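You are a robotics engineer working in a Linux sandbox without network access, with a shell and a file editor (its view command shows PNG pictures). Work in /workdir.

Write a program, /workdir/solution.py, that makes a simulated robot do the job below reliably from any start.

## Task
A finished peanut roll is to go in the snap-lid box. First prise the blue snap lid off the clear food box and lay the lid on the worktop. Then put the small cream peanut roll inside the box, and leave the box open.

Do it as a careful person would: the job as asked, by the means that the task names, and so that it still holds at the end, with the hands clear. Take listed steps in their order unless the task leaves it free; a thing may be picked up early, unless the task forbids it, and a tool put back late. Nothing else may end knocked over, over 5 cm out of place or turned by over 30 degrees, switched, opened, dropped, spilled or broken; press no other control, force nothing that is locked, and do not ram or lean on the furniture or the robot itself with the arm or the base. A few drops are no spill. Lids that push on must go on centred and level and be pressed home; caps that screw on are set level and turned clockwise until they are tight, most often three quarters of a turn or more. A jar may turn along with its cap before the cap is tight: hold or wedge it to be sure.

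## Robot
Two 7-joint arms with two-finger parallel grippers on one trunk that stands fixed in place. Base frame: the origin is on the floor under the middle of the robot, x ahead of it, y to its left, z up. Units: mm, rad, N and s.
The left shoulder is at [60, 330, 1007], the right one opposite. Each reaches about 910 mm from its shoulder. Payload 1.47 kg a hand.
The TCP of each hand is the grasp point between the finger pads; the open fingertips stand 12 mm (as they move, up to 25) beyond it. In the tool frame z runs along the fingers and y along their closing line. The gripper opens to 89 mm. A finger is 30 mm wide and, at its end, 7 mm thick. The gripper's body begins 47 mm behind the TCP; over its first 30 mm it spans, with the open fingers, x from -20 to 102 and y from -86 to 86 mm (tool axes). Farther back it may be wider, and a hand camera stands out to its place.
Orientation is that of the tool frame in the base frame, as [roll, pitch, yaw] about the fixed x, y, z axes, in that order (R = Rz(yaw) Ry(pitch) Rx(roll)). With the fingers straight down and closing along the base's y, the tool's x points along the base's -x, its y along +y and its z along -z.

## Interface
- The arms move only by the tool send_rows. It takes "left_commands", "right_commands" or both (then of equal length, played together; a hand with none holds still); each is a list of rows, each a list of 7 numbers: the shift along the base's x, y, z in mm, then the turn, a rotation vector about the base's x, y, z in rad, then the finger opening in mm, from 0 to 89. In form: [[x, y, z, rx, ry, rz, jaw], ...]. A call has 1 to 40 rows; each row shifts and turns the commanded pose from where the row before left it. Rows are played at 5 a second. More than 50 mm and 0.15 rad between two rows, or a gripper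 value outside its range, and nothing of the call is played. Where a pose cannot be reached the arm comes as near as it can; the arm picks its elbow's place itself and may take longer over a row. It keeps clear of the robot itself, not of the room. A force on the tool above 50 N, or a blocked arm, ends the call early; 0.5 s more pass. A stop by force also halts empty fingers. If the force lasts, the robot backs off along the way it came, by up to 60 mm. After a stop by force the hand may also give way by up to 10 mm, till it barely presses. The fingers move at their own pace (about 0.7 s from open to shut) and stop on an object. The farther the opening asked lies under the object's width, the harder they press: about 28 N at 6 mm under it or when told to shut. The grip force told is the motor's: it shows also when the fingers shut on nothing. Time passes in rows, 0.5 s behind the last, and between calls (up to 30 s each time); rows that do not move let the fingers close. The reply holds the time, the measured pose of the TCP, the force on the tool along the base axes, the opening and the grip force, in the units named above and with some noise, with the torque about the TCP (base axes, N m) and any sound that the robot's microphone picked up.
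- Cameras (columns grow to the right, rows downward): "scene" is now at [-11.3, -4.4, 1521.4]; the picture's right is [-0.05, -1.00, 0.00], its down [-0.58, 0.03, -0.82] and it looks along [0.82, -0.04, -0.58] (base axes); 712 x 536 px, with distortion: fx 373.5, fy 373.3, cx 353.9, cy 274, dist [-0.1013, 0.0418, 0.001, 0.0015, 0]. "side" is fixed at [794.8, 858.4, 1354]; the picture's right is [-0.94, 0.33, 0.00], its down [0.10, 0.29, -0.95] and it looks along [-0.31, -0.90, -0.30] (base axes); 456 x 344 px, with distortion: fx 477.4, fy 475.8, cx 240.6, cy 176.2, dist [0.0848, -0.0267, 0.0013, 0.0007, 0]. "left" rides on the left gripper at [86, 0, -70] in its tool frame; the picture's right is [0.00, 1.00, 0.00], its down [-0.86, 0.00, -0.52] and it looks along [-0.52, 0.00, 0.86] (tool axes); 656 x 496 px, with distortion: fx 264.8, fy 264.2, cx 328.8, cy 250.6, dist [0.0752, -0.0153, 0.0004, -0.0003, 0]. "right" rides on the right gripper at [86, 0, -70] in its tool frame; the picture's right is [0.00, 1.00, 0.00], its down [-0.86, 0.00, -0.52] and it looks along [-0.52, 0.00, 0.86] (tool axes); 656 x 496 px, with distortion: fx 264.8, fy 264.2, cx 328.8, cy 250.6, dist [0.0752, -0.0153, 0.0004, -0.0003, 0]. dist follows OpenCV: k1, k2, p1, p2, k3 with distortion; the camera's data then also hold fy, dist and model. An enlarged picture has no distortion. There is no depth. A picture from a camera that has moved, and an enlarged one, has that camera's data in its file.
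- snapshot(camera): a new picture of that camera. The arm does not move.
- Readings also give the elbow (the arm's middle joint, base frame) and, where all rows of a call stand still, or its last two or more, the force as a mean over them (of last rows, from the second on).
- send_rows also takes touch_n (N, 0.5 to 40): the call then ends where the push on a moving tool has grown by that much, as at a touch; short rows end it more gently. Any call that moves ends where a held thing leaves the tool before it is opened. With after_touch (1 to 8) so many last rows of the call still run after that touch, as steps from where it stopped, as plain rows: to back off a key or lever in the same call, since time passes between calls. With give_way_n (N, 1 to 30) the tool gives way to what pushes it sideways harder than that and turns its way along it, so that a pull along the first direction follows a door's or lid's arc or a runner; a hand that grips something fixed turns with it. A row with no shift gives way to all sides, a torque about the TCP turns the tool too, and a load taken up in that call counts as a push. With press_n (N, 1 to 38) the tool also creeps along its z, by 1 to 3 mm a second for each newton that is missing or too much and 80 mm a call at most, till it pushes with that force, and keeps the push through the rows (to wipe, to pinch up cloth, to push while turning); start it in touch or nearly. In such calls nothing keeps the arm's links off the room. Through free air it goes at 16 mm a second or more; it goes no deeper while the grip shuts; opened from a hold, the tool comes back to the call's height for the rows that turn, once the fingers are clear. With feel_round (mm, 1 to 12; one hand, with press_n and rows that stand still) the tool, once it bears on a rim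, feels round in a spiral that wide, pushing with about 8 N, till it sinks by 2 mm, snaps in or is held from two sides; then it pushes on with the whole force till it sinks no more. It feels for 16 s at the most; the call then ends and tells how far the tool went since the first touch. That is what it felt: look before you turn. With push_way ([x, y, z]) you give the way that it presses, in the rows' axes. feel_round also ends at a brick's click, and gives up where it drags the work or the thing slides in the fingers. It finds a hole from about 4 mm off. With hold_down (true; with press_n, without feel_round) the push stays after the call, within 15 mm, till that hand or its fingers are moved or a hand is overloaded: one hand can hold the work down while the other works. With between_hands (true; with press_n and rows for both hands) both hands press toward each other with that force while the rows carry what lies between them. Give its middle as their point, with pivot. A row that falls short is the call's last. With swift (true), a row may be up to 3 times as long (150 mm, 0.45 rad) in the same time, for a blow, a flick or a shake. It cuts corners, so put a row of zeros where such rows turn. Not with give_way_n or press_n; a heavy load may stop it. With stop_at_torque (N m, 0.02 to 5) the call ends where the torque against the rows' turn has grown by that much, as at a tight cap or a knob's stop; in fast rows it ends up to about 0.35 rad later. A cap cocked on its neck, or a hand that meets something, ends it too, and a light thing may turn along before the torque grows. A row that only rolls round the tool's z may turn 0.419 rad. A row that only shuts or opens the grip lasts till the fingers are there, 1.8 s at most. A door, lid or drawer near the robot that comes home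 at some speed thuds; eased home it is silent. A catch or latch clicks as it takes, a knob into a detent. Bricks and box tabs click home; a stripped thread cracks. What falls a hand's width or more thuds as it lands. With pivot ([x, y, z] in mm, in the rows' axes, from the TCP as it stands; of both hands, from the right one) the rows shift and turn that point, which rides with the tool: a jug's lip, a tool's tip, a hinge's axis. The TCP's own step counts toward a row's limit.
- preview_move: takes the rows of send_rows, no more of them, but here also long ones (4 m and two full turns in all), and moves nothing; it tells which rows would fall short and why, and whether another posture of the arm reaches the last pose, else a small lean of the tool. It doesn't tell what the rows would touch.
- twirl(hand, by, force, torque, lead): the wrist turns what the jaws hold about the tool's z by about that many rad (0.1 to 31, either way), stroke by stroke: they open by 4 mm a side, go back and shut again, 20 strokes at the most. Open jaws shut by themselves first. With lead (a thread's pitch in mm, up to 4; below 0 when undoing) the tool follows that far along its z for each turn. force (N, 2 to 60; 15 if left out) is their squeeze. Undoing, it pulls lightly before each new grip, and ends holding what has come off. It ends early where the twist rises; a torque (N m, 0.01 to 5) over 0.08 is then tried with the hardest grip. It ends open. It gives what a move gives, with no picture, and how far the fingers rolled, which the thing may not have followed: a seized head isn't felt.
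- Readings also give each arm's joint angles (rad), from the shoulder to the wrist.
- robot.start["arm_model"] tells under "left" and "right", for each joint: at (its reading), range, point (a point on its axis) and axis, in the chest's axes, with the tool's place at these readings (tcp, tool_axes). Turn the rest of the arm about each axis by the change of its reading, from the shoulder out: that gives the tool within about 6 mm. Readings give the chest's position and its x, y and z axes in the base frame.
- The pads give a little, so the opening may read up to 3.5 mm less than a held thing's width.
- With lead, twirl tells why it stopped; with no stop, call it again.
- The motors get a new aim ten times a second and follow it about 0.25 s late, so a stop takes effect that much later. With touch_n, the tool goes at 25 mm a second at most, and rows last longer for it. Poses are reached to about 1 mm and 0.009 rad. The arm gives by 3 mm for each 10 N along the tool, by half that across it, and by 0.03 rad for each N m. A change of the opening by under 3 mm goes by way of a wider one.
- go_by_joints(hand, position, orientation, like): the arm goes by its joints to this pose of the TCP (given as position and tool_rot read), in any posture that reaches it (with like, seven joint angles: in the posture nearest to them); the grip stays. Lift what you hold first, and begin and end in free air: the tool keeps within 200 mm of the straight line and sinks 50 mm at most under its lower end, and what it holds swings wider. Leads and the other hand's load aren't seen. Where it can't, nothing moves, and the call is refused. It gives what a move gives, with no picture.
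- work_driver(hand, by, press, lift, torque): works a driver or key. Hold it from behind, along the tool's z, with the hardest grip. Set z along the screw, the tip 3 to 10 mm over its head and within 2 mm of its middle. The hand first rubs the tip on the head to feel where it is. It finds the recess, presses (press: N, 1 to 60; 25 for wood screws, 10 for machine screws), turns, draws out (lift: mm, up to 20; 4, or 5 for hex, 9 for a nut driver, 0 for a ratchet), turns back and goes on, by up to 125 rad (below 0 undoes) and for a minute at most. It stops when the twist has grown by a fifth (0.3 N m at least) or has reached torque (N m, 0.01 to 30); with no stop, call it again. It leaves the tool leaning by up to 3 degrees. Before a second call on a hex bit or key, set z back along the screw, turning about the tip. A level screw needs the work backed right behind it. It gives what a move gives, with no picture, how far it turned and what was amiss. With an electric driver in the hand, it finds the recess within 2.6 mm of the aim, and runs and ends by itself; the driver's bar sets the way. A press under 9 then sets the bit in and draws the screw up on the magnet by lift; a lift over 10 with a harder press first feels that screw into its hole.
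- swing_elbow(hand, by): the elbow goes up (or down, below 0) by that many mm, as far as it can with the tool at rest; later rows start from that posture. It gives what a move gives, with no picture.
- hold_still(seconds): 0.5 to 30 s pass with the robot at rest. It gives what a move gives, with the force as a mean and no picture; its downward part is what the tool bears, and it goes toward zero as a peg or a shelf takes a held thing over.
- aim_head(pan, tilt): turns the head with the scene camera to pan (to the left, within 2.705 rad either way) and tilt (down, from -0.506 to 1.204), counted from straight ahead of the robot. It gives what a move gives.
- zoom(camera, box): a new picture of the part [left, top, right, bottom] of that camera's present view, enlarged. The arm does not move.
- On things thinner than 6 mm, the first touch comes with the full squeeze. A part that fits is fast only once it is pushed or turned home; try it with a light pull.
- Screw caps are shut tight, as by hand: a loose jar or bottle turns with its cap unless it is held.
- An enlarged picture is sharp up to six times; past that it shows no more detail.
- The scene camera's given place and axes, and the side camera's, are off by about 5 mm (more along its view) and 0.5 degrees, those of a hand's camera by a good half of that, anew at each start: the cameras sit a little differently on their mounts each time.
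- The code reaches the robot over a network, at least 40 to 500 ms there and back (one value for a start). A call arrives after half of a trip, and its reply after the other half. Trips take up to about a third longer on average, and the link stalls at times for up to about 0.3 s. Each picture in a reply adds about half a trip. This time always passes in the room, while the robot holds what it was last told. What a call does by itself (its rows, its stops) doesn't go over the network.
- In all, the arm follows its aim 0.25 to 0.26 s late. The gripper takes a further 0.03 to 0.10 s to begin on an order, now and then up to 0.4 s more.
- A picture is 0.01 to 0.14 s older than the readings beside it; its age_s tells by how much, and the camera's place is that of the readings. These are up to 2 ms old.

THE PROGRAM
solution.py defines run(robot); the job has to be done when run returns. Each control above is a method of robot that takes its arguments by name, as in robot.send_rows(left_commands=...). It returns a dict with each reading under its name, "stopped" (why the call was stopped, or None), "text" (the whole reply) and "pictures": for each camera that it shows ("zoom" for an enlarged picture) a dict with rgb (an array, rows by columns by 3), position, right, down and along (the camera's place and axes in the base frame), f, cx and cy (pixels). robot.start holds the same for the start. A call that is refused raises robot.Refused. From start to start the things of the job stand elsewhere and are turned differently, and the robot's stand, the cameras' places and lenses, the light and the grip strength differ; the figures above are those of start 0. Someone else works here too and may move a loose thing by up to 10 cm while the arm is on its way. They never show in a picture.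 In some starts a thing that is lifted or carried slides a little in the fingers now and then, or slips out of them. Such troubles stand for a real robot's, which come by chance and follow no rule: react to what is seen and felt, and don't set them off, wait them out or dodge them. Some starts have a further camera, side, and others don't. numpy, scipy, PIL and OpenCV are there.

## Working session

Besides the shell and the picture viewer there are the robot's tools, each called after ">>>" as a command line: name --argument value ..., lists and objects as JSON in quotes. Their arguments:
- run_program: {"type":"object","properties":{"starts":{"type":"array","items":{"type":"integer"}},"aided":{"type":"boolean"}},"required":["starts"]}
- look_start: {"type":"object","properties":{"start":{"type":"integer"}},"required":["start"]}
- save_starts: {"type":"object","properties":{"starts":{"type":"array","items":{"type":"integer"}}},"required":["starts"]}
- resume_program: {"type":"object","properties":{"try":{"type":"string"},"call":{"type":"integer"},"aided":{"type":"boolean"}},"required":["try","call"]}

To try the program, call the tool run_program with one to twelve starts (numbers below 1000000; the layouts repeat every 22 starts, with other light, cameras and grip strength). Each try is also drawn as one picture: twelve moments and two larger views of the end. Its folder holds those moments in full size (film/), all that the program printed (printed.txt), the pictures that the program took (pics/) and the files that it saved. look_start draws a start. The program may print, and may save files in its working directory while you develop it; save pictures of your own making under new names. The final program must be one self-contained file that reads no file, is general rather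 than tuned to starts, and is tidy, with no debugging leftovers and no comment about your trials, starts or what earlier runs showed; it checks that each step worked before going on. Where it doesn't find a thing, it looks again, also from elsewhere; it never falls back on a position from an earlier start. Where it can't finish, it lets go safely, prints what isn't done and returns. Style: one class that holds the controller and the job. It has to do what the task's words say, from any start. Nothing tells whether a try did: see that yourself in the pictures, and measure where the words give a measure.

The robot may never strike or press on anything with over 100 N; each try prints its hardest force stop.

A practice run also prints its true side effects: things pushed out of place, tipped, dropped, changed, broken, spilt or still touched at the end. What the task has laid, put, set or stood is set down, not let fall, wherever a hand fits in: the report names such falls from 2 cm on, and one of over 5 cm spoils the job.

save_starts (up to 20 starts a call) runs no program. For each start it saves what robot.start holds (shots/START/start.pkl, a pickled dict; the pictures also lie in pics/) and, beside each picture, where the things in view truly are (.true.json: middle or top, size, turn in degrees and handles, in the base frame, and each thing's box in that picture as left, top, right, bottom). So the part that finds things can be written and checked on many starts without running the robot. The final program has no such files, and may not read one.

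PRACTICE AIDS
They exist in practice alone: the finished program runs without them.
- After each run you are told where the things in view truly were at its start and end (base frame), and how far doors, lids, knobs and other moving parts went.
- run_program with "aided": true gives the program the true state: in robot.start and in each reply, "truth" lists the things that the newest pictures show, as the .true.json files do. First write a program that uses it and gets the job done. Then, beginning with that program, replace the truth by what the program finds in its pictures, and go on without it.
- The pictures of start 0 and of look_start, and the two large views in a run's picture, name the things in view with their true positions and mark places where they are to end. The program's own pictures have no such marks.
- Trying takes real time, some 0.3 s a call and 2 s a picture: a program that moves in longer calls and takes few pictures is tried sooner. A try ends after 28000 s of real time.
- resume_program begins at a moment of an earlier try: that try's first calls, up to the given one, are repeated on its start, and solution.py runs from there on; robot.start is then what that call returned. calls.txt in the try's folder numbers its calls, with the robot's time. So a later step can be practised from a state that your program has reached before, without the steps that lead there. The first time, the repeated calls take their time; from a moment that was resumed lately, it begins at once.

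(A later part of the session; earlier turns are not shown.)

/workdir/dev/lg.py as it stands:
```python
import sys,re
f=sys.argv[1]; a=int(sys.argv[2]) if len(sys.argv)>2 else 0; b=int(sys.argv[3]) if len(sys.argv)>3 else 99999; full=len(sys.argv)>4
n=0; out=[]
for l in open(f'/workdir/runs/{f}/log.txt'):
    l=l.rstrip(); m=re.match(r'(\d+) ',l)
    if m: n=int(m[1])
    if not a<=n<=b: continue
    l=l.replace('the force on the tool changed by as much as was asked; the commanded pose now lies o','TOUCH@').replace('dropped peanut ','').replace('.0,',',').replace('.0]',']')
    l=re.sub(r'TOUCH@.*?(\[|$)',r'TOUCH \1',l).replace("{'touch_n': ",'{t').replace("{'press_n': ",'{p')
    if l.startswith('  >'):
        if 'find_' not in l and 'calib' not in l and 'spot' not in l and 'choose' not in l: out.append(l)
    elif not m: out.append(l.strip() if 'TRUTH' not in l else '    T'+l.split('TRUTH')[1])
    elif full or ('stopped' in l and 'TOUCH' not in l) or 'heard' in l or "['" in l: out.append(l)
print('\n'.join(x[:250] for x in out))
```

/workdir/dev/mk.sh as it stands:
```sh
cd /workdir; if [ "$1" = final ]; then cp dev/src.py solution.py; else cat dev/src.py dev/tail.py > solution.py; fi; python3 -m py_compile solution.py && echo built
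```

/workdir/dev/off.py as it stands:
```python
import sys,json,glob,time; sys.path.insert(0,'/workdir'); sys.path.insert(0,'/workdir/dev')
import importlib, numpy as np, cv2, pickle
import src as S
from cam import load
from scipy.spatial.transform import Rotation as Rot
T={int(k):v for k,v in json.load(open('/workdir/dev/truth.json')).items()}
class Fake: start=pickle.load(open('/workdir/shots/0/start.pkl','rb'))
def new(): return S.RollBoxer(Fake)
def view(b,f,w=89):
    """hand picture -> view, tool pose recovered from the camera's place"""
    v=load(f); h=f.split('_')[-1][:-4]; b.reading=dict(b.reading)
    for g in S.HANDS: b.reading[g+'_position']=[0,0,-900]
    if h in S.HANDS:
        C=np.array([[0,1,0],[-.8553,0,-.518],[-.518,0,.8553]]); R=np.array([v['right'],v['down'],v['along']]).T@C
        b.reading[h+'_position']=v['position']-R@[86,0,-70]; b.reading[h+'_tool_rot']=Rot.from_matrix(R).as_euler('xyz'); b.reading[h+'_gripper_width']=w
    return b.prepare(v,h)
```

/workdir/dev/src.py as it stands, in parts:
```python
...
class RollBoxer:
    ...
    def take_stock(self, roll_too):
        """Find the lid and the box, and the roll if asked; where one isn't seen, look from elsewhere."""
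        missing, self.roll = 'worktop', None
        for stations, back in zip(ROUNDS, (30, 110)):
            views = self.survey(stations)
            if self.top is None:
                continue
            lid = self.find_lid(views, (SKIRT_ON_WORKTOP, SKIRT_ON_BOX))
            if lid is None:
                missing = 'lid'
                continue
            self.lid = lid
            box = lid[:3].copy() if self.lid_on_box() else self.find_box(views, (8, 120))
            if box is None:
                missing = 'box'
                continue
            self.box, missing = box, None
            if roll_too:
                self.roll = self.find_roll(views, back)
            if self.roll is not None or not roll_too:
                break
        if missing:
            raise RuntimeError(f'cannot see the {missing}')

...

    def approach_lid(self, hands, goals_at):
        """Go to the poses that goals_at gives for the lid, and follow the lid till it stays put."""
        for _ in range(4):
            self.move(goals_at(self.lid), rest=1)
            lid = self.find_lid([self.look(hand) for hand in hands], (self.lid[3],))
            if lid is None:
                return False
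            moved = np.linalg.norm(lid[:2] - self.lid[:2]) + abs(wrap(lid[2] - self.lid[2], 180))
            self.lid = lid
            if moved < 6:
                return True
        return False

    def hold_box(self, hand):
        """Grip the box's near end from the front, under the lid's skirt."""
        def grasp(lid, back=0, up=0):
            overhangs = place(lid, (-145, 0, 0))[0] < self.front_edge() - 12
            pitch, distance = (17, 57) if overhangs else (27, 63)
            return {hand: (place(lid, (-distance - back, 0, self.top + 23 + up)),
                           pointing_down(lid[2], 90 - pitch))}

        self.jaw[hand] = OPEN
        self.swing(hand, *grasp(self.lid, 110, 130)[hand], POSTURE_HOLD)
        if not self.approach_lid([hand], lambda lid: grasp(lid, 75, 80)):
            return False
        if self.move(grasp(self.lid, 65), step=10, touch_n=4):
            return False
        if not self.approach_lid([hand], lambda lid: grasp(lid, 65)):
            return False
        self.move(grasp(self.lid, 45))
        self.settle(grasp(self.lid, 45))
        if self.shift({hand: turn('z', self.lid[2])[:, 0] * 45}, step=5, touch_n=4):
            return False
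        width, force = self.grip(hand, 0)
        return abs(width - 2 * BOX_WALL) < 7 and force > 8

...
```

```bash
cd /workdir; python3 dev/lg.py 025_start1009 12 29 1 | cut -c1-200; cat dev/t14.py
```

```text
13 send 29.3 l [469.9, 291, 1166.3] F[-0.1, -0.8, 0.7] w88.7/0.1 r [469.3, -289.3, 1166.7] F[-0.6, -0.5, -0.4] w88.5/0.1
  > hold_box
14 go_b 32.8 r [477.3, -181.3, 1024.3] F[0.2, -0.3, 0.2] w88.5/0.0
15 send 34.2 r [513, -180.1, 974.7] F[0, 0.8, -0.5] w88.5/0.0
fit blue [648.3, -182.2, 0, 52] 0.83
< find_lid [648.3, -182.2, 0, 52]
17 send 38.7 r [526.2, -181.4, 894.1] F[0.9, 0.2, -0.2] w88.5/0.1 {t4}
18 send 39.8 r [526.2, -181.5, 894.3] F[0.21, 0.09, 0.11] w88.5/0.1
fit blue [641.3, -182.5, 0, 52] 0.6
< find_lid [641.3, -182.5, 0, 52]
20 send 41.5 r [519.3, -182.1, 894.1] F[0.7, -0.1, -0.4] w88.5/0.0
fit blue [649, -182.6, 0, 52] 0.58
< find_lid [649, -182.6, 0, 52]
22 send 43.4 r [521.2, -181.8, 894.7] F[0.4, 0.3, 0] w88.5/0.0
fit blue [641.5, -182.3, 0, 52] 0.6
< find_lid [641.5, -182.3, 0, 52]
24 send 45.3 r [519.9, -181.9, 895] F[0.1, -0.3, -0.4] w88.5/0.1
fit blue [649.2, -182.1, 0, 52] 0.58
< find_lid [649.2, -182.1, 0, 52]
< hold_box False
26 send 47.5 r [519.9, -182.1, 894.8] F[-0.09, -0.1, 0.12] w88.5/0.0
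27 send 49.2 r [452.6, -182.4, 904.5] F[0.9, 0.7, -0.4] w88.5/0.1
28 send 50.5 r [452, -181.9, 1021.5] F[0.4, -0.5, 0.1] w88.5/0.1
29 go_b 54.5 r [470.2, -289.9, 1166.7] F[-0.4, -0.1, -0.4] w88.5/0.0
from off import *
from src import *
import re,ast
def setup(run):
    b=new(); l=[x for x in open(f'/workdir/runs/{run}/log.txt') if x.startswith('   top')][0]
    b.top=float(l.split()[1]); b.mount={k:np.array(v) for k,v in ast.literal_eval(l[l.index('{'):]).items()}
    return b
def overlay(v,pose,top):
    im=v['rgb'].copy(); im[...,1]=im[...,1]*0.6+v['blue']*100; im*= (0.4+0.6*v['clear'])[...,None]
    im=np.ascontiguousarray(im.clip(0,255).astype(np.uint8)[...,::-1])
    skirt = outline(LID_SKIRT, 0); skirt[0][np.abs(skirt[0][:, 1]) < TAB_HALF_WIDTH, 2] = -TAB_DROP
    for r in (skirt, outline(LID_SKIRT, 11), outline(LID_TOP, LID_HEIGHT)):
        u,vv,_=project(v,r[0]@turn('z',pose[2]).T+[pose[0],pose[1],top+pose[3]])
        for a,c in zip(u,vv): cv2.circle(im,(int(a),int(c)),1,(0,0,255),-1)
    return im
if __name__=='__main__':
  out=[]
  for run,fs,w,h in (('022_start7',['025_right'],89,52),('022_start10',sys.argv[1:3],0,53)):
    b=setup(run); f0=b.fit; last=[]
    def fit(*a):
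        r=f0(*a); print('   fit',np.round(a[3]),r[0].round(1),round(r[1],2)); last.append(r[0]); return r
    b.fit=fit
    vs=[view(b,f'/workdir/runs/{run}/pics/{f}.png',w) for f in fs]
    print(b.find_lid(vs,(h,)))
    out+=[overlay(v,last[0],b.top) for v in vs]
  cv2.imwrite('/tmp/m.png',np.hstack(out))
```

```bash
cd /workdir; python3 - <<'E'
s=open('dev/src.py').read()
def rep(a,b):
    global s
    assert s.count(a)==1,(s.count(a),a)
    s=s.replace(a,b)
rep('''    def approach_lid(self, hands, goals_at):
        """Go to the poses that goals_at gives for the lid, and follow the lid till it stays put."""
''','''    def approach_lid(self, hands, goals_at, doubt=0):
        """Go to the poses that goals_at gives for the lid, and follow the lid till it stays put.

        A shift that is smaller than doubt counts as none.
        """
''')
rep('''            self.lid = lid
            if moved < 6:
                return True
''','''            if moved >= doubt:
                self.lid = lid
            if moved < max(6, doubt):
                return True
''')
rep("lambda lid: grasp(lid, 65)):","lambda lid: grasp(lid, 65), doubt=13):")
open('dev/src.py','w').write(s)
E
sh dev/mk.sh
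```

```text
built
```

>>> run_program --starts '[2003,2005,2006,2007,2008,2009,2010,2011,2012,2013,2015,2019]'

```text
start 2003: the program ran to its end; ended at 209 s after 131 calls; force stops 0; side effects: none; picture: runs/026_start2003/film.png
truly, at the start (base frame, mm): food box middle [600.0, -51.0, 900.0], turned 0.0 degrees; frying cupboard worktop top [758.0, -230.0, 870.0], turned -90.0 degrees; dropped peanut roll middle [625.0, 198.0, 875.0], turned 150.0 degrees; lid middle [600.0, -51.0, 929.0], turned 0.0 degrees
truly, at the end (base frame, mm): food box middle [601.0, -52.0, 900.0], turned 1.0 degrees; frying cupboard worktop top [758.0, -230.0, 870.0], turned -90.0 degrees; dropped peanut roll middle [601.0, -53.0, 879.0], turned 90.0 degrees; kitchen scale tare button middle [512.0, 495.0, 929.0], slid to -0.0 (shut 0.0, open 2.0); kitchen scale middle [598.0, 550.0, 919.0], turned -90.0 degrees; lid middle [593.0, -274.0, 888.0], turned 0.0 degrees; colander middle [850.0, -250.0, 932.0], turned 0.0 degrees
truly, parts that move: kitchen scale tare button slides from 0 (shut) to 2 (open) mm: -0 at the start, -0 to -0 on the way, -0 at the end; deep fryer heat dial turns from 270 (shut) to 0 (open) degrees: 270 at the start, 270 to 270 on the way, 270 at the end; left frying cupboard door turns from 0 (shut) to 108 (open) degrees: 0 at the start, 0 to 0 on the way, 0 at the end
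Done: the lid lies on the worktop and the roll is in the open box.

start 2005: the program ran to its end; ended at 202 s after 127 calls; force stops 0; side effects: none; picture: runs/026_start2005/film.png
truly, at the start (base frame, mm): food box middle [600.0, -113.0, 900.0], turned 0.0 degrees; frying cupboard worktop top [758.0, -230.0, 870.0], turned -90.0 degrees; dropped peanut roll middle [506.0, 199.0, 875.0], turned -82.0 degrees; lid middle [600.0, -113.0, 929.0], turned 0.0 degrees; kitchen scale tare button middle [512.0, 495.0, 929.0], slid to -0.0 (shut 0.0, open 2.0)
truly, at the end (base frame, mm): food box middle [602.0, -111.0, 900.0], turned -1.0 degrees; frying cupboard worktop top [758.0, -230.0, 870.0], turned -90.0 degrees; dropped peanut roll middle [605.0, -112.0, 879.0], turned -91.0 degrees; kitchen scale tare button middle [512.0, 495.0, 929.0], slid to -0.0 (shut 0.0, open 2.0); lid middle [581.0, -291.0, 888.0], turned -2.0 degrees; kitchen scale middle [598.0, 550.0, 919.0], turned -90.0 degrees; colander middle [850.0, -250.0, 932.0], turned 0.0 degrees
truly, parts that move: kitchen scale tare button slides from 0 (shut) to 2 (open) mm: -0 at the start, -0 to -0 on the way, -0 at the end; deep fryer heat dial turns from 270 (shut) to 0 (open) degrees: 270 at the start, 270 to 270 on the way, 270 at the end; left frying cupboard door turns from 0 (shut) to 108 (open) degrees: 0 at the start, 0 to 0 on the way, 0 at the end
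Done: the lid lies on the worktop and the roll is in the open box.

start 2006: the program ran to its end; ended at 223 s after 137 calls; force stops 0; side effects: none; picture: runs/026_start2006/film.png
truly, at the start (base frame, mm): food box middle [600.0, -85.0, 900.0], turned 0.0 degrees; frying cupboard worktop top [758.0, -280.0, 870.0], turned -90.0 degrees; dropped peanut roll middle [658.0, 183.0, 875.0], turned -89.0 degrees; lid middle [600.0, -85.0, 929.0], turned 0.0 degrees; kitchen scale tare button middle [512.0, 445.0, 929.0], slid to -0.0 (shut 0.0, open 2.0)
truly, at the end (base frame, mm): food box middle [601.0, -85.0, 900.0], turned 0.0 degrees; frying cupboard worktop top [758.0, -280.0, 870.0], turned -90.0 degrees; dropped peanut roll middle [608.0, -84.0, 879.0], turned -90.0 degrees; kitchen scale tare button middle [512.0, 445.0, 929.0], slid to -0.0 (shut 0.0, open 2.0); kitchen scale middle [598.0, 500.0, 919.0], turned -90.0 degrees; lid middle [600.0, -305.0, 888.0], turned -1.0 degrees
truly, parts that move: kitchen scale tare button slides from 0 (shut) to 2 (open) mm: -0 at the start, -0 to -0 on the way, -0 at the end; left frying cupboard door turns from 0 (shut) to 108 (open) degrees: 0 at the start, 0 to 0 on the way, 0 at the end; deep fryer heat dial turns from 270 (shut) to 0 (open) degrees: 270 at the start, 270 to 270 on the way, 270 at the end
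Done: the lid lies on the worktop and the roll is in the open box.

start 2007: the program ran to its end; ended at 193 s after 130 calls; force stops 0; side effects: none; picture: runs/026_start2007/film.png
truly, at the start (base frame, mm): food box middle [600.0, -171.0, 900.0], turned 0.0 degrees; frying cupboard worktop top [758.0, -330.0, 870.0], turned -90.0 degrees; dropped peanut roll middle [657.0, 137.0, 875.0], turned -65.0 degrees; lid middle [600.0, -171.0, 929.0], turned 0.0 degrees; kitchen scale tare button middle [512.0, 395.0, 929.0], slid to -0.0 (shut 0.0, open 2.0)
truly, at the end (base frame, mm): food box middle [601.0, -171.0, 900.0], turned -1.0 degrees; frying cupboard worktop top [758.0, -330.0, 870.0], turned -90.0 degrees; dropped peanut roll middle [612.0, -176.0, 879.0], turned -90.0 degrees; kitchen scale tare button middle [512.0, 395.0, 929.0], slid to -0.0 (shut 0.0, open 2.0); kitchen scale middle [598.0, 450.0, 919.0], turned -90.0 degrees; lid middle [602.0, 8.0, 888.0], turned 0.0 degrees; colander middle [850.0, -350.0, 932.0], turned 0.0 degrees; mint green bowl middle [598.0, 710.0, 944.0], turned 0.0 degrees
truly, parts that move: kitchen scale tare button slides from 0 (shut) to 2 (open) mm: -0 at the start, -0 to -0 on the way, -0 at the end; left frying cupboard door turns from 0 (shut) to 108 (open) degrees: 0 at the start, 0 to 0 on the way, 0 at the end
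Done: the lid lies on the worktop and the roll is in the open box.

start 2008: the program ran to its end; ended at 264 s after 128 calls; force stops 0; side effects: none; picture: runs/026_start2008/film.png
truly, at the start (base frame, mm): food box middle [600.0, -178.0, 900.0], turned 0.0 degrees; frying cupboard worktop top [758.0, -230.0, 870.0], turned -90.0 degrees; dropped peanut roll middle [602.0, -3.0, 875.0], turned 55.0 degrees; lid middle [600.0, -178.0, 929.0], turned 0.0 degrees
truly, at the end (base frame, mm): food box middle [602.0, -179.0, 900.0], turned 0.0 degrees; frying cupboard worktop top [758.0, -230.0, 870.0], turned -90.0 degrees; dropped peanut roll middle [612.0, -185.0, 879.0], turned 96.0 degrees; kitchen scale tare button middle [512.0, 495.0, 929.0], slid to -0.0 (shut 0.0, open 2.0); lid middle [593.0, 152.0, 888.0], turned 1.0 degrees; kitchen scale middle [598.0, 550.0, 919.0], turned -90.0 degrees; colander middle [850.0, -250.0, 932.0], turned 0.0 degrees
truly, parts that move: kitchen scale tare button slides from 0 (shut) to 2 (open) mm: -0 at the start, -0 to -0 on the way, -0 at the end; deep fryer heat dial turns from 270 (shut) to 0 (open) degrees: 270 at the start, 270 to 270 on the way, 270 at the end; left frying cupboard door turns from 0 (shut) to 108 (open) degrees: 0 at the start, 0 to 0 on the way, 0 at the end
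Done: the lid lies on the worktop and the roll is in the open box.

start 2009: the program ran to its end; ended at 261 s after 127 calls; force stops 0; side effects: none; picture: runs/026_start2009/film.png
truly, at the start (base frame, mm): food box middle [594.0, 0.0, 900.0], turned 0.0 degrees; frying cupboard worktop top [808.0, -230.0, 870.0], turned -90.0 degrees; dropped peanut roll middle [594.0, 327.0, 875.0], turned 104.0 degrees; lid middle [594.0, 0.0, 929.0], turned 0.0 degrees
truly, at the end (base frame, mm): food box middle [596.0, -2.0, 900.0], turned 0.0 degrees; frying cupboard worktop top [808.0, -230.0, 870.0], turned -90.0 degrees; dropped peanut roll middle [597.0, -1.0, 879.0], turned 91.0 degrees; kitchen scale tare button middle [562.0, 495.0, 929.0], slid to -0.0 (shut 0.0, open 2.0); lid middle [627.0, -232.0, 888.0], turned -1.0 degrees; kitchen scale middle [648.0, 550.0, 919.0], turned -90.0 degrees
truly, parts that move: kitchen scale tare button slides from 0 (shut) to 2 (open) mm: -0 at the start, -0 to -0 on the way, -0 at the end; left frying cupboard door turns from 0 (shut) to 108 (open) degrees: 0 at the start, 0 to 0 on the way, 0 at the end; deep fryer heat dial turns from 270 (shut) to 0 (open) degrees: 270 at the start, 270 to 270 on the way, 270 at the end; top sink unit drawer slides from 0 (shut) to 475 (open) mm: 0 at the start, 0 to 0 on the way, 0 at the end
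Done: the lid lies on the worktop and the roll is in the open box.

start 2010: the program ran to its end; ended at 700 s after 443 calls; force stops 0; side effects: none; picture: runs/026_start2010/film.png
truly, at the start (base frame, mm): food box middle [592.0, -50.0, 900.0], turned 0.0 degrees; frying cupboard worktop top [808.0, -280.0, 870.0], turned -90.0 degrees; dropped peanut roll middle [553.0, 290.0, 875.0], turned -99.0 degrees; lid middle [592.0, -50.0, 929.0], turned 0.0 degrees; kitchen scale tare button middle [562.0, 445.0, 929.0], slid to -0.0 (shut 0.0, open 2.0)
truly, at the end (base frame, mm): food box middle [595.0, -51.0, 900.0], turned 0.0 degrees; frying cupboard worktop top [808.0, -280.0, 870.0], turned -90.0 degrees; dropped peanut roll middle [553.0, 290.0, 875.0], turned -99.0 degrees; kitchen scale tare button middle [562.0, 445.0, 929.0], slid to -0.0 (shut 0.0, open 2.0); lid middle [596.0, -52.0, 935.0], turned 0.0 degrees; kitchen scale middle [648.0, 500.0, 919.0], turned -90.0 degrees
truly, parts that move: kitchen scale tare button slides from 0 (shut) to 2 (open) mm: -0 at the start, -0 to -0 on the way, -0 at the end; left frying cupboard door turns from 0 (shut) to 108 (open) degrees: 0 at the start, 0 to 0 on the way, 0 at the end
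Not done: take the lid off and lay it on the worktop, put the roll in the box (the lid does not come loose).

start 2011: the program ran to its end; ended at 215 s after 128 calls; force stops 0; side effects: none; picture: runs/026_start2011/film.png
truly, at the start (base frame, mm): food box middle [600.0, -134.0, 900.0], turned 0.0 degrees; frying cupboard worktop top [758.0, -230.0, 870.0], turned -90.0 degrees; dropped peanut roll middle [546.0, 146.0, 875.0], turned -54.0 degrees; lid middle [600.0, -134.0, 929.0], turned 0.0 degrees
truly, at the end (base frame, mm): food box middle [601.0, -135.0, 900.0], turned 0.0 degrees; frying cupboard worktop top [758.0, -230.0, 870.0], turned -90.0 degrees; dropped peanut roll middle [614.0, -136.0, 879.0], turned -89.0 degrees; kitchen scale tare button middle [512.0, 495.0, 929.0], slid to -0.0 (shut 0.0, open 2.0); lid middle [570.0, -325.0, 888.0], turned 0.0 degrees; kitchen scale middle [598.0, 550.0, 919.0], turned -90.0 degrees; colander middle [850.0, -250.0, 932.0], turned 0.0 degrees
truly, parts that move: kitchen scale tare button slides from 0 (shut) to 2 (open) mm: -0 at the start, -0 to -0 on the way, -0 at the end; deep fryer heat dial turns from 270 (shut) to 0 (open) degrees: 270 at the start, 270 to 270 on the way, 270 at the end; left frying cupboard door turns from 0 (shut) to 108 (open) degrees: 0 at the start, 0 to 0 on the way, 0 at the end; right frying cupboard door turns from 0 (shut) to 108 (open) degrees: 0 at the start, 0 to 0 on the way, 0 at the end
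Done: the lid lies on the worktop and the roll is in the open box.

start 2012: the program ran to its end; ended at 196 s after 129 calls; force stops 0; side effects: none; picture: runs/026_start2012/film.png
truly, at the start (base frame, mm): food box middle [600.0, -110.0, 900.0], turned 0.0 degrees; frying cupboard worktop top [758.0, -280.0, 870.0], turned -90.0 degrees; dropped peanut roll middle [480.0, 167.0, 875.0], turned 81.0 degrees; lid middle [600.0, -110.0, 929.0], turned 0.0 degrees
truly, at the end (base frame, mm): food box middle [602.0, -109.0, 900.0], turned 0.0 degrees; frying cupboard worktop top [758.0, -280.0, 870.0], turned -90.0 degrees; dropped peanut roll middle [605.0, -107.0, 879.0], turned 90.0 degrees; kitchen scale tare button middle [512.0, 445.0, 929.0], slid to -0.0 (shut 0.0, open 2.0); kitchen scale middle [598.0, 500.0, 919.0], turned -90.0 degrees; lid middle [593.0, -310.0, 888.0], turned 0.0 degrees
truly, parts that move: kitchen scale tare button slides from 0 (shut) to 2 (open) mm: -0 at the start, -0 to -0 on the way, -0 at the end; left frying cupboard door turns from 0 (shut) to 108 (open) degrees: 0 at the start, 0 to 0 on the way, 0 at the end; deep fryer heat dial turns from 270 (shut) to 0 (open) degrees: 270 at the start, 270 to 270 on the way, 270 at the end
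Done: the lid lies on the worktop and the roll is in the open box.

start 2013: the program ran to its end; ended at 222 s after 131 calls; force stops 0; side effects: none; picture: runs/026_start2013/film.png
truly, at the start (base frame, mm): food box middle [600.0, -53.0, 900.0], turned 0.0 degrees; frying cupboard worktop top [758.0, -330.0, 870.0], turned -90.0 degrees; dropped peanut roll middle [547.0, -154.0, 875.0], turned -90.0 degrees; lid middle [600.0, -53.0, 929.0], turned 0.0 degrees; kitchen scale tare button middle [512.0, 395.0, 929.0], slid to -0.0 (shut 0.0, open 2.0)
truly, at the end (base frame, mm): food box middle [602.0, -55.0, 900.0], turned 1.0 degrees; frying cupboard worktop top [758.0, -330.0, 870.0], turned -90.0 degrees; dropped peanut roll middle [602.0, -56.0, 879.0], turned -89.0 degrees; kitchen scale tare button middle [512.0, 395.0, 929.0], slid to -0.0 (shut 0.0, open 2.0); kitchen scale middle [598.0, 450.0, 919.0], turned -90.0 degrees; lid middle [600.0, -295.0, 888.0], turned 0.0 degrees
truly, parts that move: kitchen scale tare button slides from 0 (shut) to 2 (open) mm: -0 at the start, -0 to -0 on the way, -0 at the end; left frying cupboard door turns from 0 (shut) to 108 (open) degrees: 0 at the start, 0 to 0 on the way, 0 at the end; deep fryer heat dial turns from 270 (shut) to 0 (open) degrees: 270 at the start, 270 to 270 on the way, 270 at the end
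Done: the lid lies on the worktop and the roll is in the open box.

start 2015: the program ran to its end; ended at 242 s after 131 calls; force stops 0; side effects: none; picture: runs/026_start2015/film.png
truly, at the start (base frame, mm): food box middle [600.0, -193.0, 900.0], turned 0.0 degrees; frying cupboard worktop top [758.0, -330.0, 870.0], turned -90.0 degrees; dropped peanut roll middle [671.0, -101.0, 875.0], turned 113.0 degrees; lid middle [600.0, -193.0, 929.0], turned 0.0 degrees; kitchen scale tare button middle [512.0, 395.0, 929.0], slid to -0.0 (shut 0.0, open 2.0)
truly, at the end (base frame, mm): food box middle [603.0, -197.0, 900.0], turned 0.0 degrees; frying cupboard worktop top [758.0, -330.0, 870.0], turned -90.0 degrees; dropped peanut roll middle [600.0, -197.0, 879.0], turned 91.0 degrees; kitchen scale tare button middle [512.0, 395.0, 929.0], slid to -0.0 (shut 0.0, open 2.0); kitchen scale middle [598.0, 450.0, 919.0], turned -90.0 degrees; lid middle [597.0, 33.0, 888.0], turned 2.0 degrees; colander middle [850.0, -350.0, 932.0], turned 0.0 degrees; mint green bowl middle [598.0, 710.0, 944.0], turned 0.0 degrees
truly, parts that move: kitchen scale tare button slides from 0 (shut) to 2 (open) mm: -0 at the start, -0 to -0 on the way, -0 at the end; left frying cupboard door turns from 0 (shut) to 108 (open) degrees: 0 at the start, 0 to 0 on the way, 0 at the end
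Done: the lid lies on the worktop and the roll is in the open box.

start 2019: the program ran to its end; ended at 353 s after 222 calls; force stops 0; side effects: none; picture: runs/026_start2019/film.png
truly, at the start (base frame, mm): food box middle [527.0, -50.0, 900.0], turned 0.0 degrees; frying cupboard worktop top [758.0, -280.0, 870.0], turned -90.0 degrees; dropped peanut roll middle [507.0, 35.0, 875.0], turned -179.0 degrees; lid middle [527.0, -50.0, 929.0], turned 0.0 degrees; kitchen scale tare button middle [512.0, 445.0, 929.0], slid to -0.0 (shut 0.0, open 2.0)
truly, at the end (base frame, mm): food box middle [529.0, -47.0, 900.0], turned -1.0 degrees; frying cupboard worktop top [758.0, -280.0, 870.0], turned -90.0 degrees; dropped peanut roll middle [529.0, -46.0, 879.0], turned -90.0 degrees; kitchen scale tare button middle [512.0, 445.0, 929.0], slid to -0.0 (shut 0.0, open 2.0); kitchen scale middle [598.0, 500.0, 919.0], turned -90.0 degrees; lid middle [587.0, -277.0, 888.0], turned -1.0 degrees
truly, parts that move: kitchen scale tare button slides from 0 (shut) to 2 (open) mm: -0 at the start, -0 to -0 on the way, -0 at the end; left frying cupboard door turns from 0 (shut) to 108 (open) degrees: 0 at the start, 0 to 0 on the way, 0 at the end; deep fryer heat dial turns from 270 (shut) to 0 (open) degrees: 270 at the start, 270 to 270 on the way, 270 at the end
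Done: the lid lies on the worktop and the roll is in the open box.
```

```bash
cd /workdir; python3 dev/dist.py '026_*'; python3 dev/lg.py 026_start2010 12 105 1 | cut -c1-200; grep -n heard runs/026_start2010/log.txt | cut -c1-200
```

```text
026_start2003 {} []
026_start2005 {} []
026_start2006 {} []
026_start2007 {} []
026_start2008 {} []
026_start2009 {} []
026_start2010 {'hold_box': 10, 'prise': 7, 'let_go': 1} []
026_start2011 {} []
026_start2012 {} []
026_start2013 {} []
026_start2015 {} []
026_start2019 {'pick_roll': 3, 'pinch': 3, 'put_in_box': 2, 'set_roll_aside': 2} ['115 se0.8] w23.9/0.0  stopped in row 3 (left hand): the held thing left the tool; the commanded pose is now the measured one']
13 send 30.5 l [469.2, 291.1, 1144.7] F[0.1, 0.2, -0.1] w89.0/0.1 r [469.2, -289.3, 1145.4] F[-0.3, -0.7, -0.9] w88.7/0.0
  > hold_box
14 go_b 34.6 r [423.5, -49.2, 1024.1] F[-0.5, -0.2, 0.5] w88.7/0.1
15 send 36.0 r [456.9, -48.1, 974.2] F[0.3, 0.2, 0] w88.7/0.2
fit blue [590, -49.6, 0, 52] 0.79
< find_lid [590, -49.6, 0, 52]
17 send 40.6 r [467.8, -49.4, 895.3] F[0.1, 0, -0.2] w88.7/0.0 {t4}
18 send 42.0 r [467.8, -49.5, 895.5] F[0.23, -0.53, -0.09] w88.7/0.1
fit blue [583.1, -50.3, 0, 52] 0.6
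< find_lid [583.1, -50.3, 0, 52]
20 send 43.5 r [488.3, -50.2, 895.3] F[0.8, 0.9, 0] w88.7/0.0
21 send 46.1 r [533.9, -49.9, 893.3] F[0.4, -0.4, -1.1] w88.7/0.1 {t4}
22 send 47.8 r [533.9, -50, 893.5] F[-0.17, 0.04, 0.15] w78.4/27.9
< hold_box True
  > prise
23 go_b 52.4 l [569.3, 108.3, 1028] F[0.5, 0.1, 0] w89.0/0.0
24 send 54.6 l [570, 108.3, 1027.9] F[0.05, 0.01, -0.08] w0.0/22.5
25 send 56.1 l [569.4, 52.6, 968.3] F[0.6, 0.2, 0.1] w0.0/22.3
fit blue [590.5, -47.8, 0, 52] 0.76
< find_lid [590.5, -47.8, 0, 52]
27 send 59.9 l [570.6, 41.6, 908.8] F[0.3, 0.8, 0] w0.0/22.5 {t4}
28 send 62.1 l [570, 21.8, 909.7] F[-0.2, -0.6, -0.6] w0.0/22.2 {t2}
29 send 63.0 l [570, 21.9, 910.8] F[0.5, 0.6, 0.3] w0.0/22.8
30 send 64.0 l [570, 22, 910.7] F[-0.3, -0.5, -0.7] w0.0/22.5
31 send 64.9 l [570.1, 22.1, 911.9] F[-0.7, -0.7, 0.2] w0.0/22.5
32 send 65.9 l [570.1, 21.8, 912.8] F[-0.2, -0.3, -0.4] w0.0/22.6
33 send 66.8 l [570.1, 20.8, 913.8] F[0.1, -0.1, -0.5] w0.0/22.8
34 send 67.8 l [570.1, 21, 913.7] F[-0.1, 0.4, 0.3] w0.0/22.6
35 send 68.7 l [570.3, 21, 914.8] F[0.3, 0, 0] w0.0/21.6
36 send 69.7 l [570.2, 21, 915.1] F[0.6, 0.2, 0.5] w0.0/22.1
37 send 70.7 l [570.2, 20.7, 915.4] F[-0.4, 0, -0.3] w0.0/21.8
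38 send 71.8 l [570.1, 20.7, 915.7] F[-0.5, 0.5, -0.5] w0.0/22.1
39 send 72.8 l [570.4, 21.4, 917.4] F[-0.1, 0.2, 1] w0.0/22.7
40 send 73.8 l [570.4, 21.3, 918.2] F[-0.3, 0.6, -0.5] w0.0/22.7
41 send 74.7 l [570.2, 21.1, 919.2] F[0.2, 0.4, 0.9] w0.0/22.6
42 send 75.7 l [571.4, 21.5, 920.3] F[0.8, -0.6, -0.1] w0.0/22.8
43 send 76.6 l [571.2, 21.5, 920.5] F[0.4, 1.2, 0] w0.0/21.7
44 send 77.5 l [571.2, 21.6, 921.2] F[-0.2, -0.4, 0] w0.0/22.0
45 send 78.5 l [570.4, 21.8, 921.8] F[1.9, 1, -0.4] w0.0/22.3
46 send 79.5 l [570.6, 21.9, 922.5] F[0.3, 1.2, -3.9] w0.0/22.0
47 send 80.4 l [570.9, 21.3, 923.2] F[0.7, 2, -5.7] w0.0/22.2
48 send 81.4 l [570.9, 21.1, 923.5] F[0.8, 1.9, -6.6] w0.0/21.6
49 send 82.3 l [570.9, 21.1, 924.1] F[0.8, 1.8, -6.2] w0.0/21.6
50 send 84.3 l [570, 52.3, 926.5] F[0, 0, -0.6] w0.0/22.5
51 send 86.3 l [569.6, 52.5, 1022.4] F[-0.6, 0.5, -0.4] w0.0/22.8
< prise None
52 go_b 92.2 l [470.2, 290, 1144.9] F[0, 0.2, 0] w0.0/22.6
53 send 94.0 r [533.8, -49.6, 893.8] F[0.14, 0.18, 0.26] w88.9/0.1
54 send 95.7 r [466.8, -49.3, 904.2] F[0.1, -1.2, -0.8] w88.9/0.0
55 send 97.1 r [465.6, -48.6, 1020.4] F[0.4, 1.2, 0.3] w88.9/0.0
56 go_b 101.1 r [469.9, -290.6, 1145.1] F[0.6, 0.2, -0.1] w88.9/0.0
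57 send 102.9 l [499.7, 299.7, 1145.4] F[-0.3, 0.3, 0] w88.9/0.2 r [501.6, -300.3, 1145.3] F[-0.5, -0.2, 0.1] w88.9/0.0
60 send 105.4 l [559.7, 229.7, 1144.8] F[-0.1, -1.1, -0.6] w88.9/0.1 r [560.6, -230.7, 1146.5] F[0.2, 0.3, -1.2] w88.9/0.0
63 send 108.4 l [520.7, 120.2, 1144.9] F[0.9, 0.9, -0.6] w88.9/0.1 r [519.1, -120.4, 1146] F[0.4, 0.3, -1] w88.9/0.0
fit blue [590.6, -48.9, 0, 53] 0.83
< find_lid [590.6, -48.9, 0, 53]
edge 516
66 send 112.8 l [470, 289, 1144.3] F[-0.5, 0.1, 0.6] w88.9/0.0 r [469.8, -289.1, 1145.5] F[0, 0.5, 0.4] w88.9/0.0
  > hold_box
67 go_b 117.0 r [423.1, -48.4, 1025] F[0.6, 0, -0.5] w88.9/0.0
68 send 118.3 r [457.8, -48.9, 974.3] F[0.7, 0, 0.8] w88.9/0.1
fit blue [592.1, -50, 0.5, 52] 0.8
< find_lid [592.1, -50, 0.5, 52]
70 send 122.9 r [470.3, -50.1, 894.1] F[-0.9, 0, 0.9] w88.9/0.1 {t4}
71 send 124.1 r [470.2, -50.3, 894.3] F[0.02, 0.03, 0.04] w88.9/0.0
fit blue [592.7, -48.4, 1.5, 52] 0.63
< find_lid [592.7, -48.4, 1.5, 52]
73 send 125.6 r [490.2, -50.3, 894.6] F[-0.2, 1.2, -1] w88.9/0.1
74 send 128.2 r [534.8, -50, 893.9] F[-0.4, -0.1, 0] w88.9/0.1 {t4}
75 send 130.1 r [534.5, -50, 894.1] F[-0.06, -0.1, 0.27] w78.5/28.0
< hold_box True
  > prise
76 go_b 134.7 l [570.9, 107.8, 1027.6] F[-0.3, 0.3, -1] w88.9/0.2
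77 send 136.9 l [570.9, 107.7, 1027.7] F[0.04, -0.1, 0.07] w0.0/20.4
78 send 138.4 l [571.6, 52.3, 968.6] F[-0.4, 0.3, 0.5] w0.0/20.8
fit blue [591.8, -49.1, 0, 52] 0.77
< find_lid [591.8, -49.1, 0, 52]
80 send 142.2 l [571.6, 41, 908.2] F[0, -0.7, -0.2] w0.0/20.2 {t4}
81 send 144.3 l [572.4, 19.7, 908.8] F[-0.7, -1.6, -0.6] w0.0/20.7 {t2}
82 send 145.3 l [572.2, 20.2, 909.4] F[0.5, 0.4, 0] w0.0/20.6
83 send 146.2 l [572.5, 20.2, 910.6] F[-0.1, -0.5, 0.4] w0.0/20.6
84 send 147.2 l [572.5, 20.2, 910.8] F[0, -1, 0.6] w0.0/20.3
85 send 148.1 l [572.4, 20.1, 912.1] F[0, -1.2, -0.3] w0.0/20.9
86 send 149.1 l [572.5, 20.1, 912.1] F[-0.8, -0.2, -0.1] w0.0/20.6
87 send 150.0 l [572.2, 20.1, 913.1] F[0.3, -0.2, 0.3] w0.0/20.7
88 send 151.0 l [572.3, 20.3, 914.5] F[-0.2, 0.3, 0.7] w0.0/20.8
89 send 151.9 l [571.3, 20, 915.6] F[-0.1, 0.5, 0.3] w0.0/20.9
90 send 152.9 l [571.2, 20.2, 916.5] F[0.3, 0.2, 0.4] w0.0/20.4
91 send 153.8 l [571.2, 20.2, 916.5] F[-0.7, -0.6, 0.5] w0.0/21.1
92 send 154.8 l [572.3, 20.5, 917.6] F[-0.2, 0.7, -0.4] w0.0/20.8
93 send 155.7 l [572.3, 20.2, 918.7] F[0.1, -0.2, -0.2] w0.0/20.7
94 send 156.7 l [572.3, 20.2, 919.6] F[0, 1.2, -0.2] w0.0/20.7
95 send 157.7 l [572.3, 20.2, 919.5] F[-0.4, 0.6, -0.5] w0.0/21.2
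96 send 158.6 l [572.3, 20.3, 920] F[0.5, -0.3, 1.1] w0.0/21.8
97 send 159.6 l [572.3, 20.1, 920.5] F[-0.5, 0.8, 0.3] w0.0/22.0
98 send 160.7 l [572.2, 20.3, 921.4] F[-0.1, 0.2, -2.4] w0.0/21.7
99 send 161.6 l [572.3, 20.5, 922.4] F[0.4, 0.9, -4.8] w0.0/21.9
100 send 162.6 l [572.2, 20.4, 922.3] F[-0.7, -0.1, -4.9] w0.0/21.5
101 send 163.5 l [572.1, 20, 923.2] F[0.5, -0.3, -5.7] w0.0/21.9
102 send 164.5 l [572.3, 19.6, 923.8] F[1.3, -0.5, -6.4] w0.0/22.0
103 send 165.4 l [571.7, 20, 924.4] F[1.3, 0.5, -6.6] w0.0/21.3
104 send 167.3 l [571.6, 50.8, 927.3] F[-0.5, -0.6, -0.4] w0.0/20.3
105 send 168.7 l [570.7, 51.8, 1020.9] F[0.2, -0.5, 0] w0.0/20.6
< prise None
```

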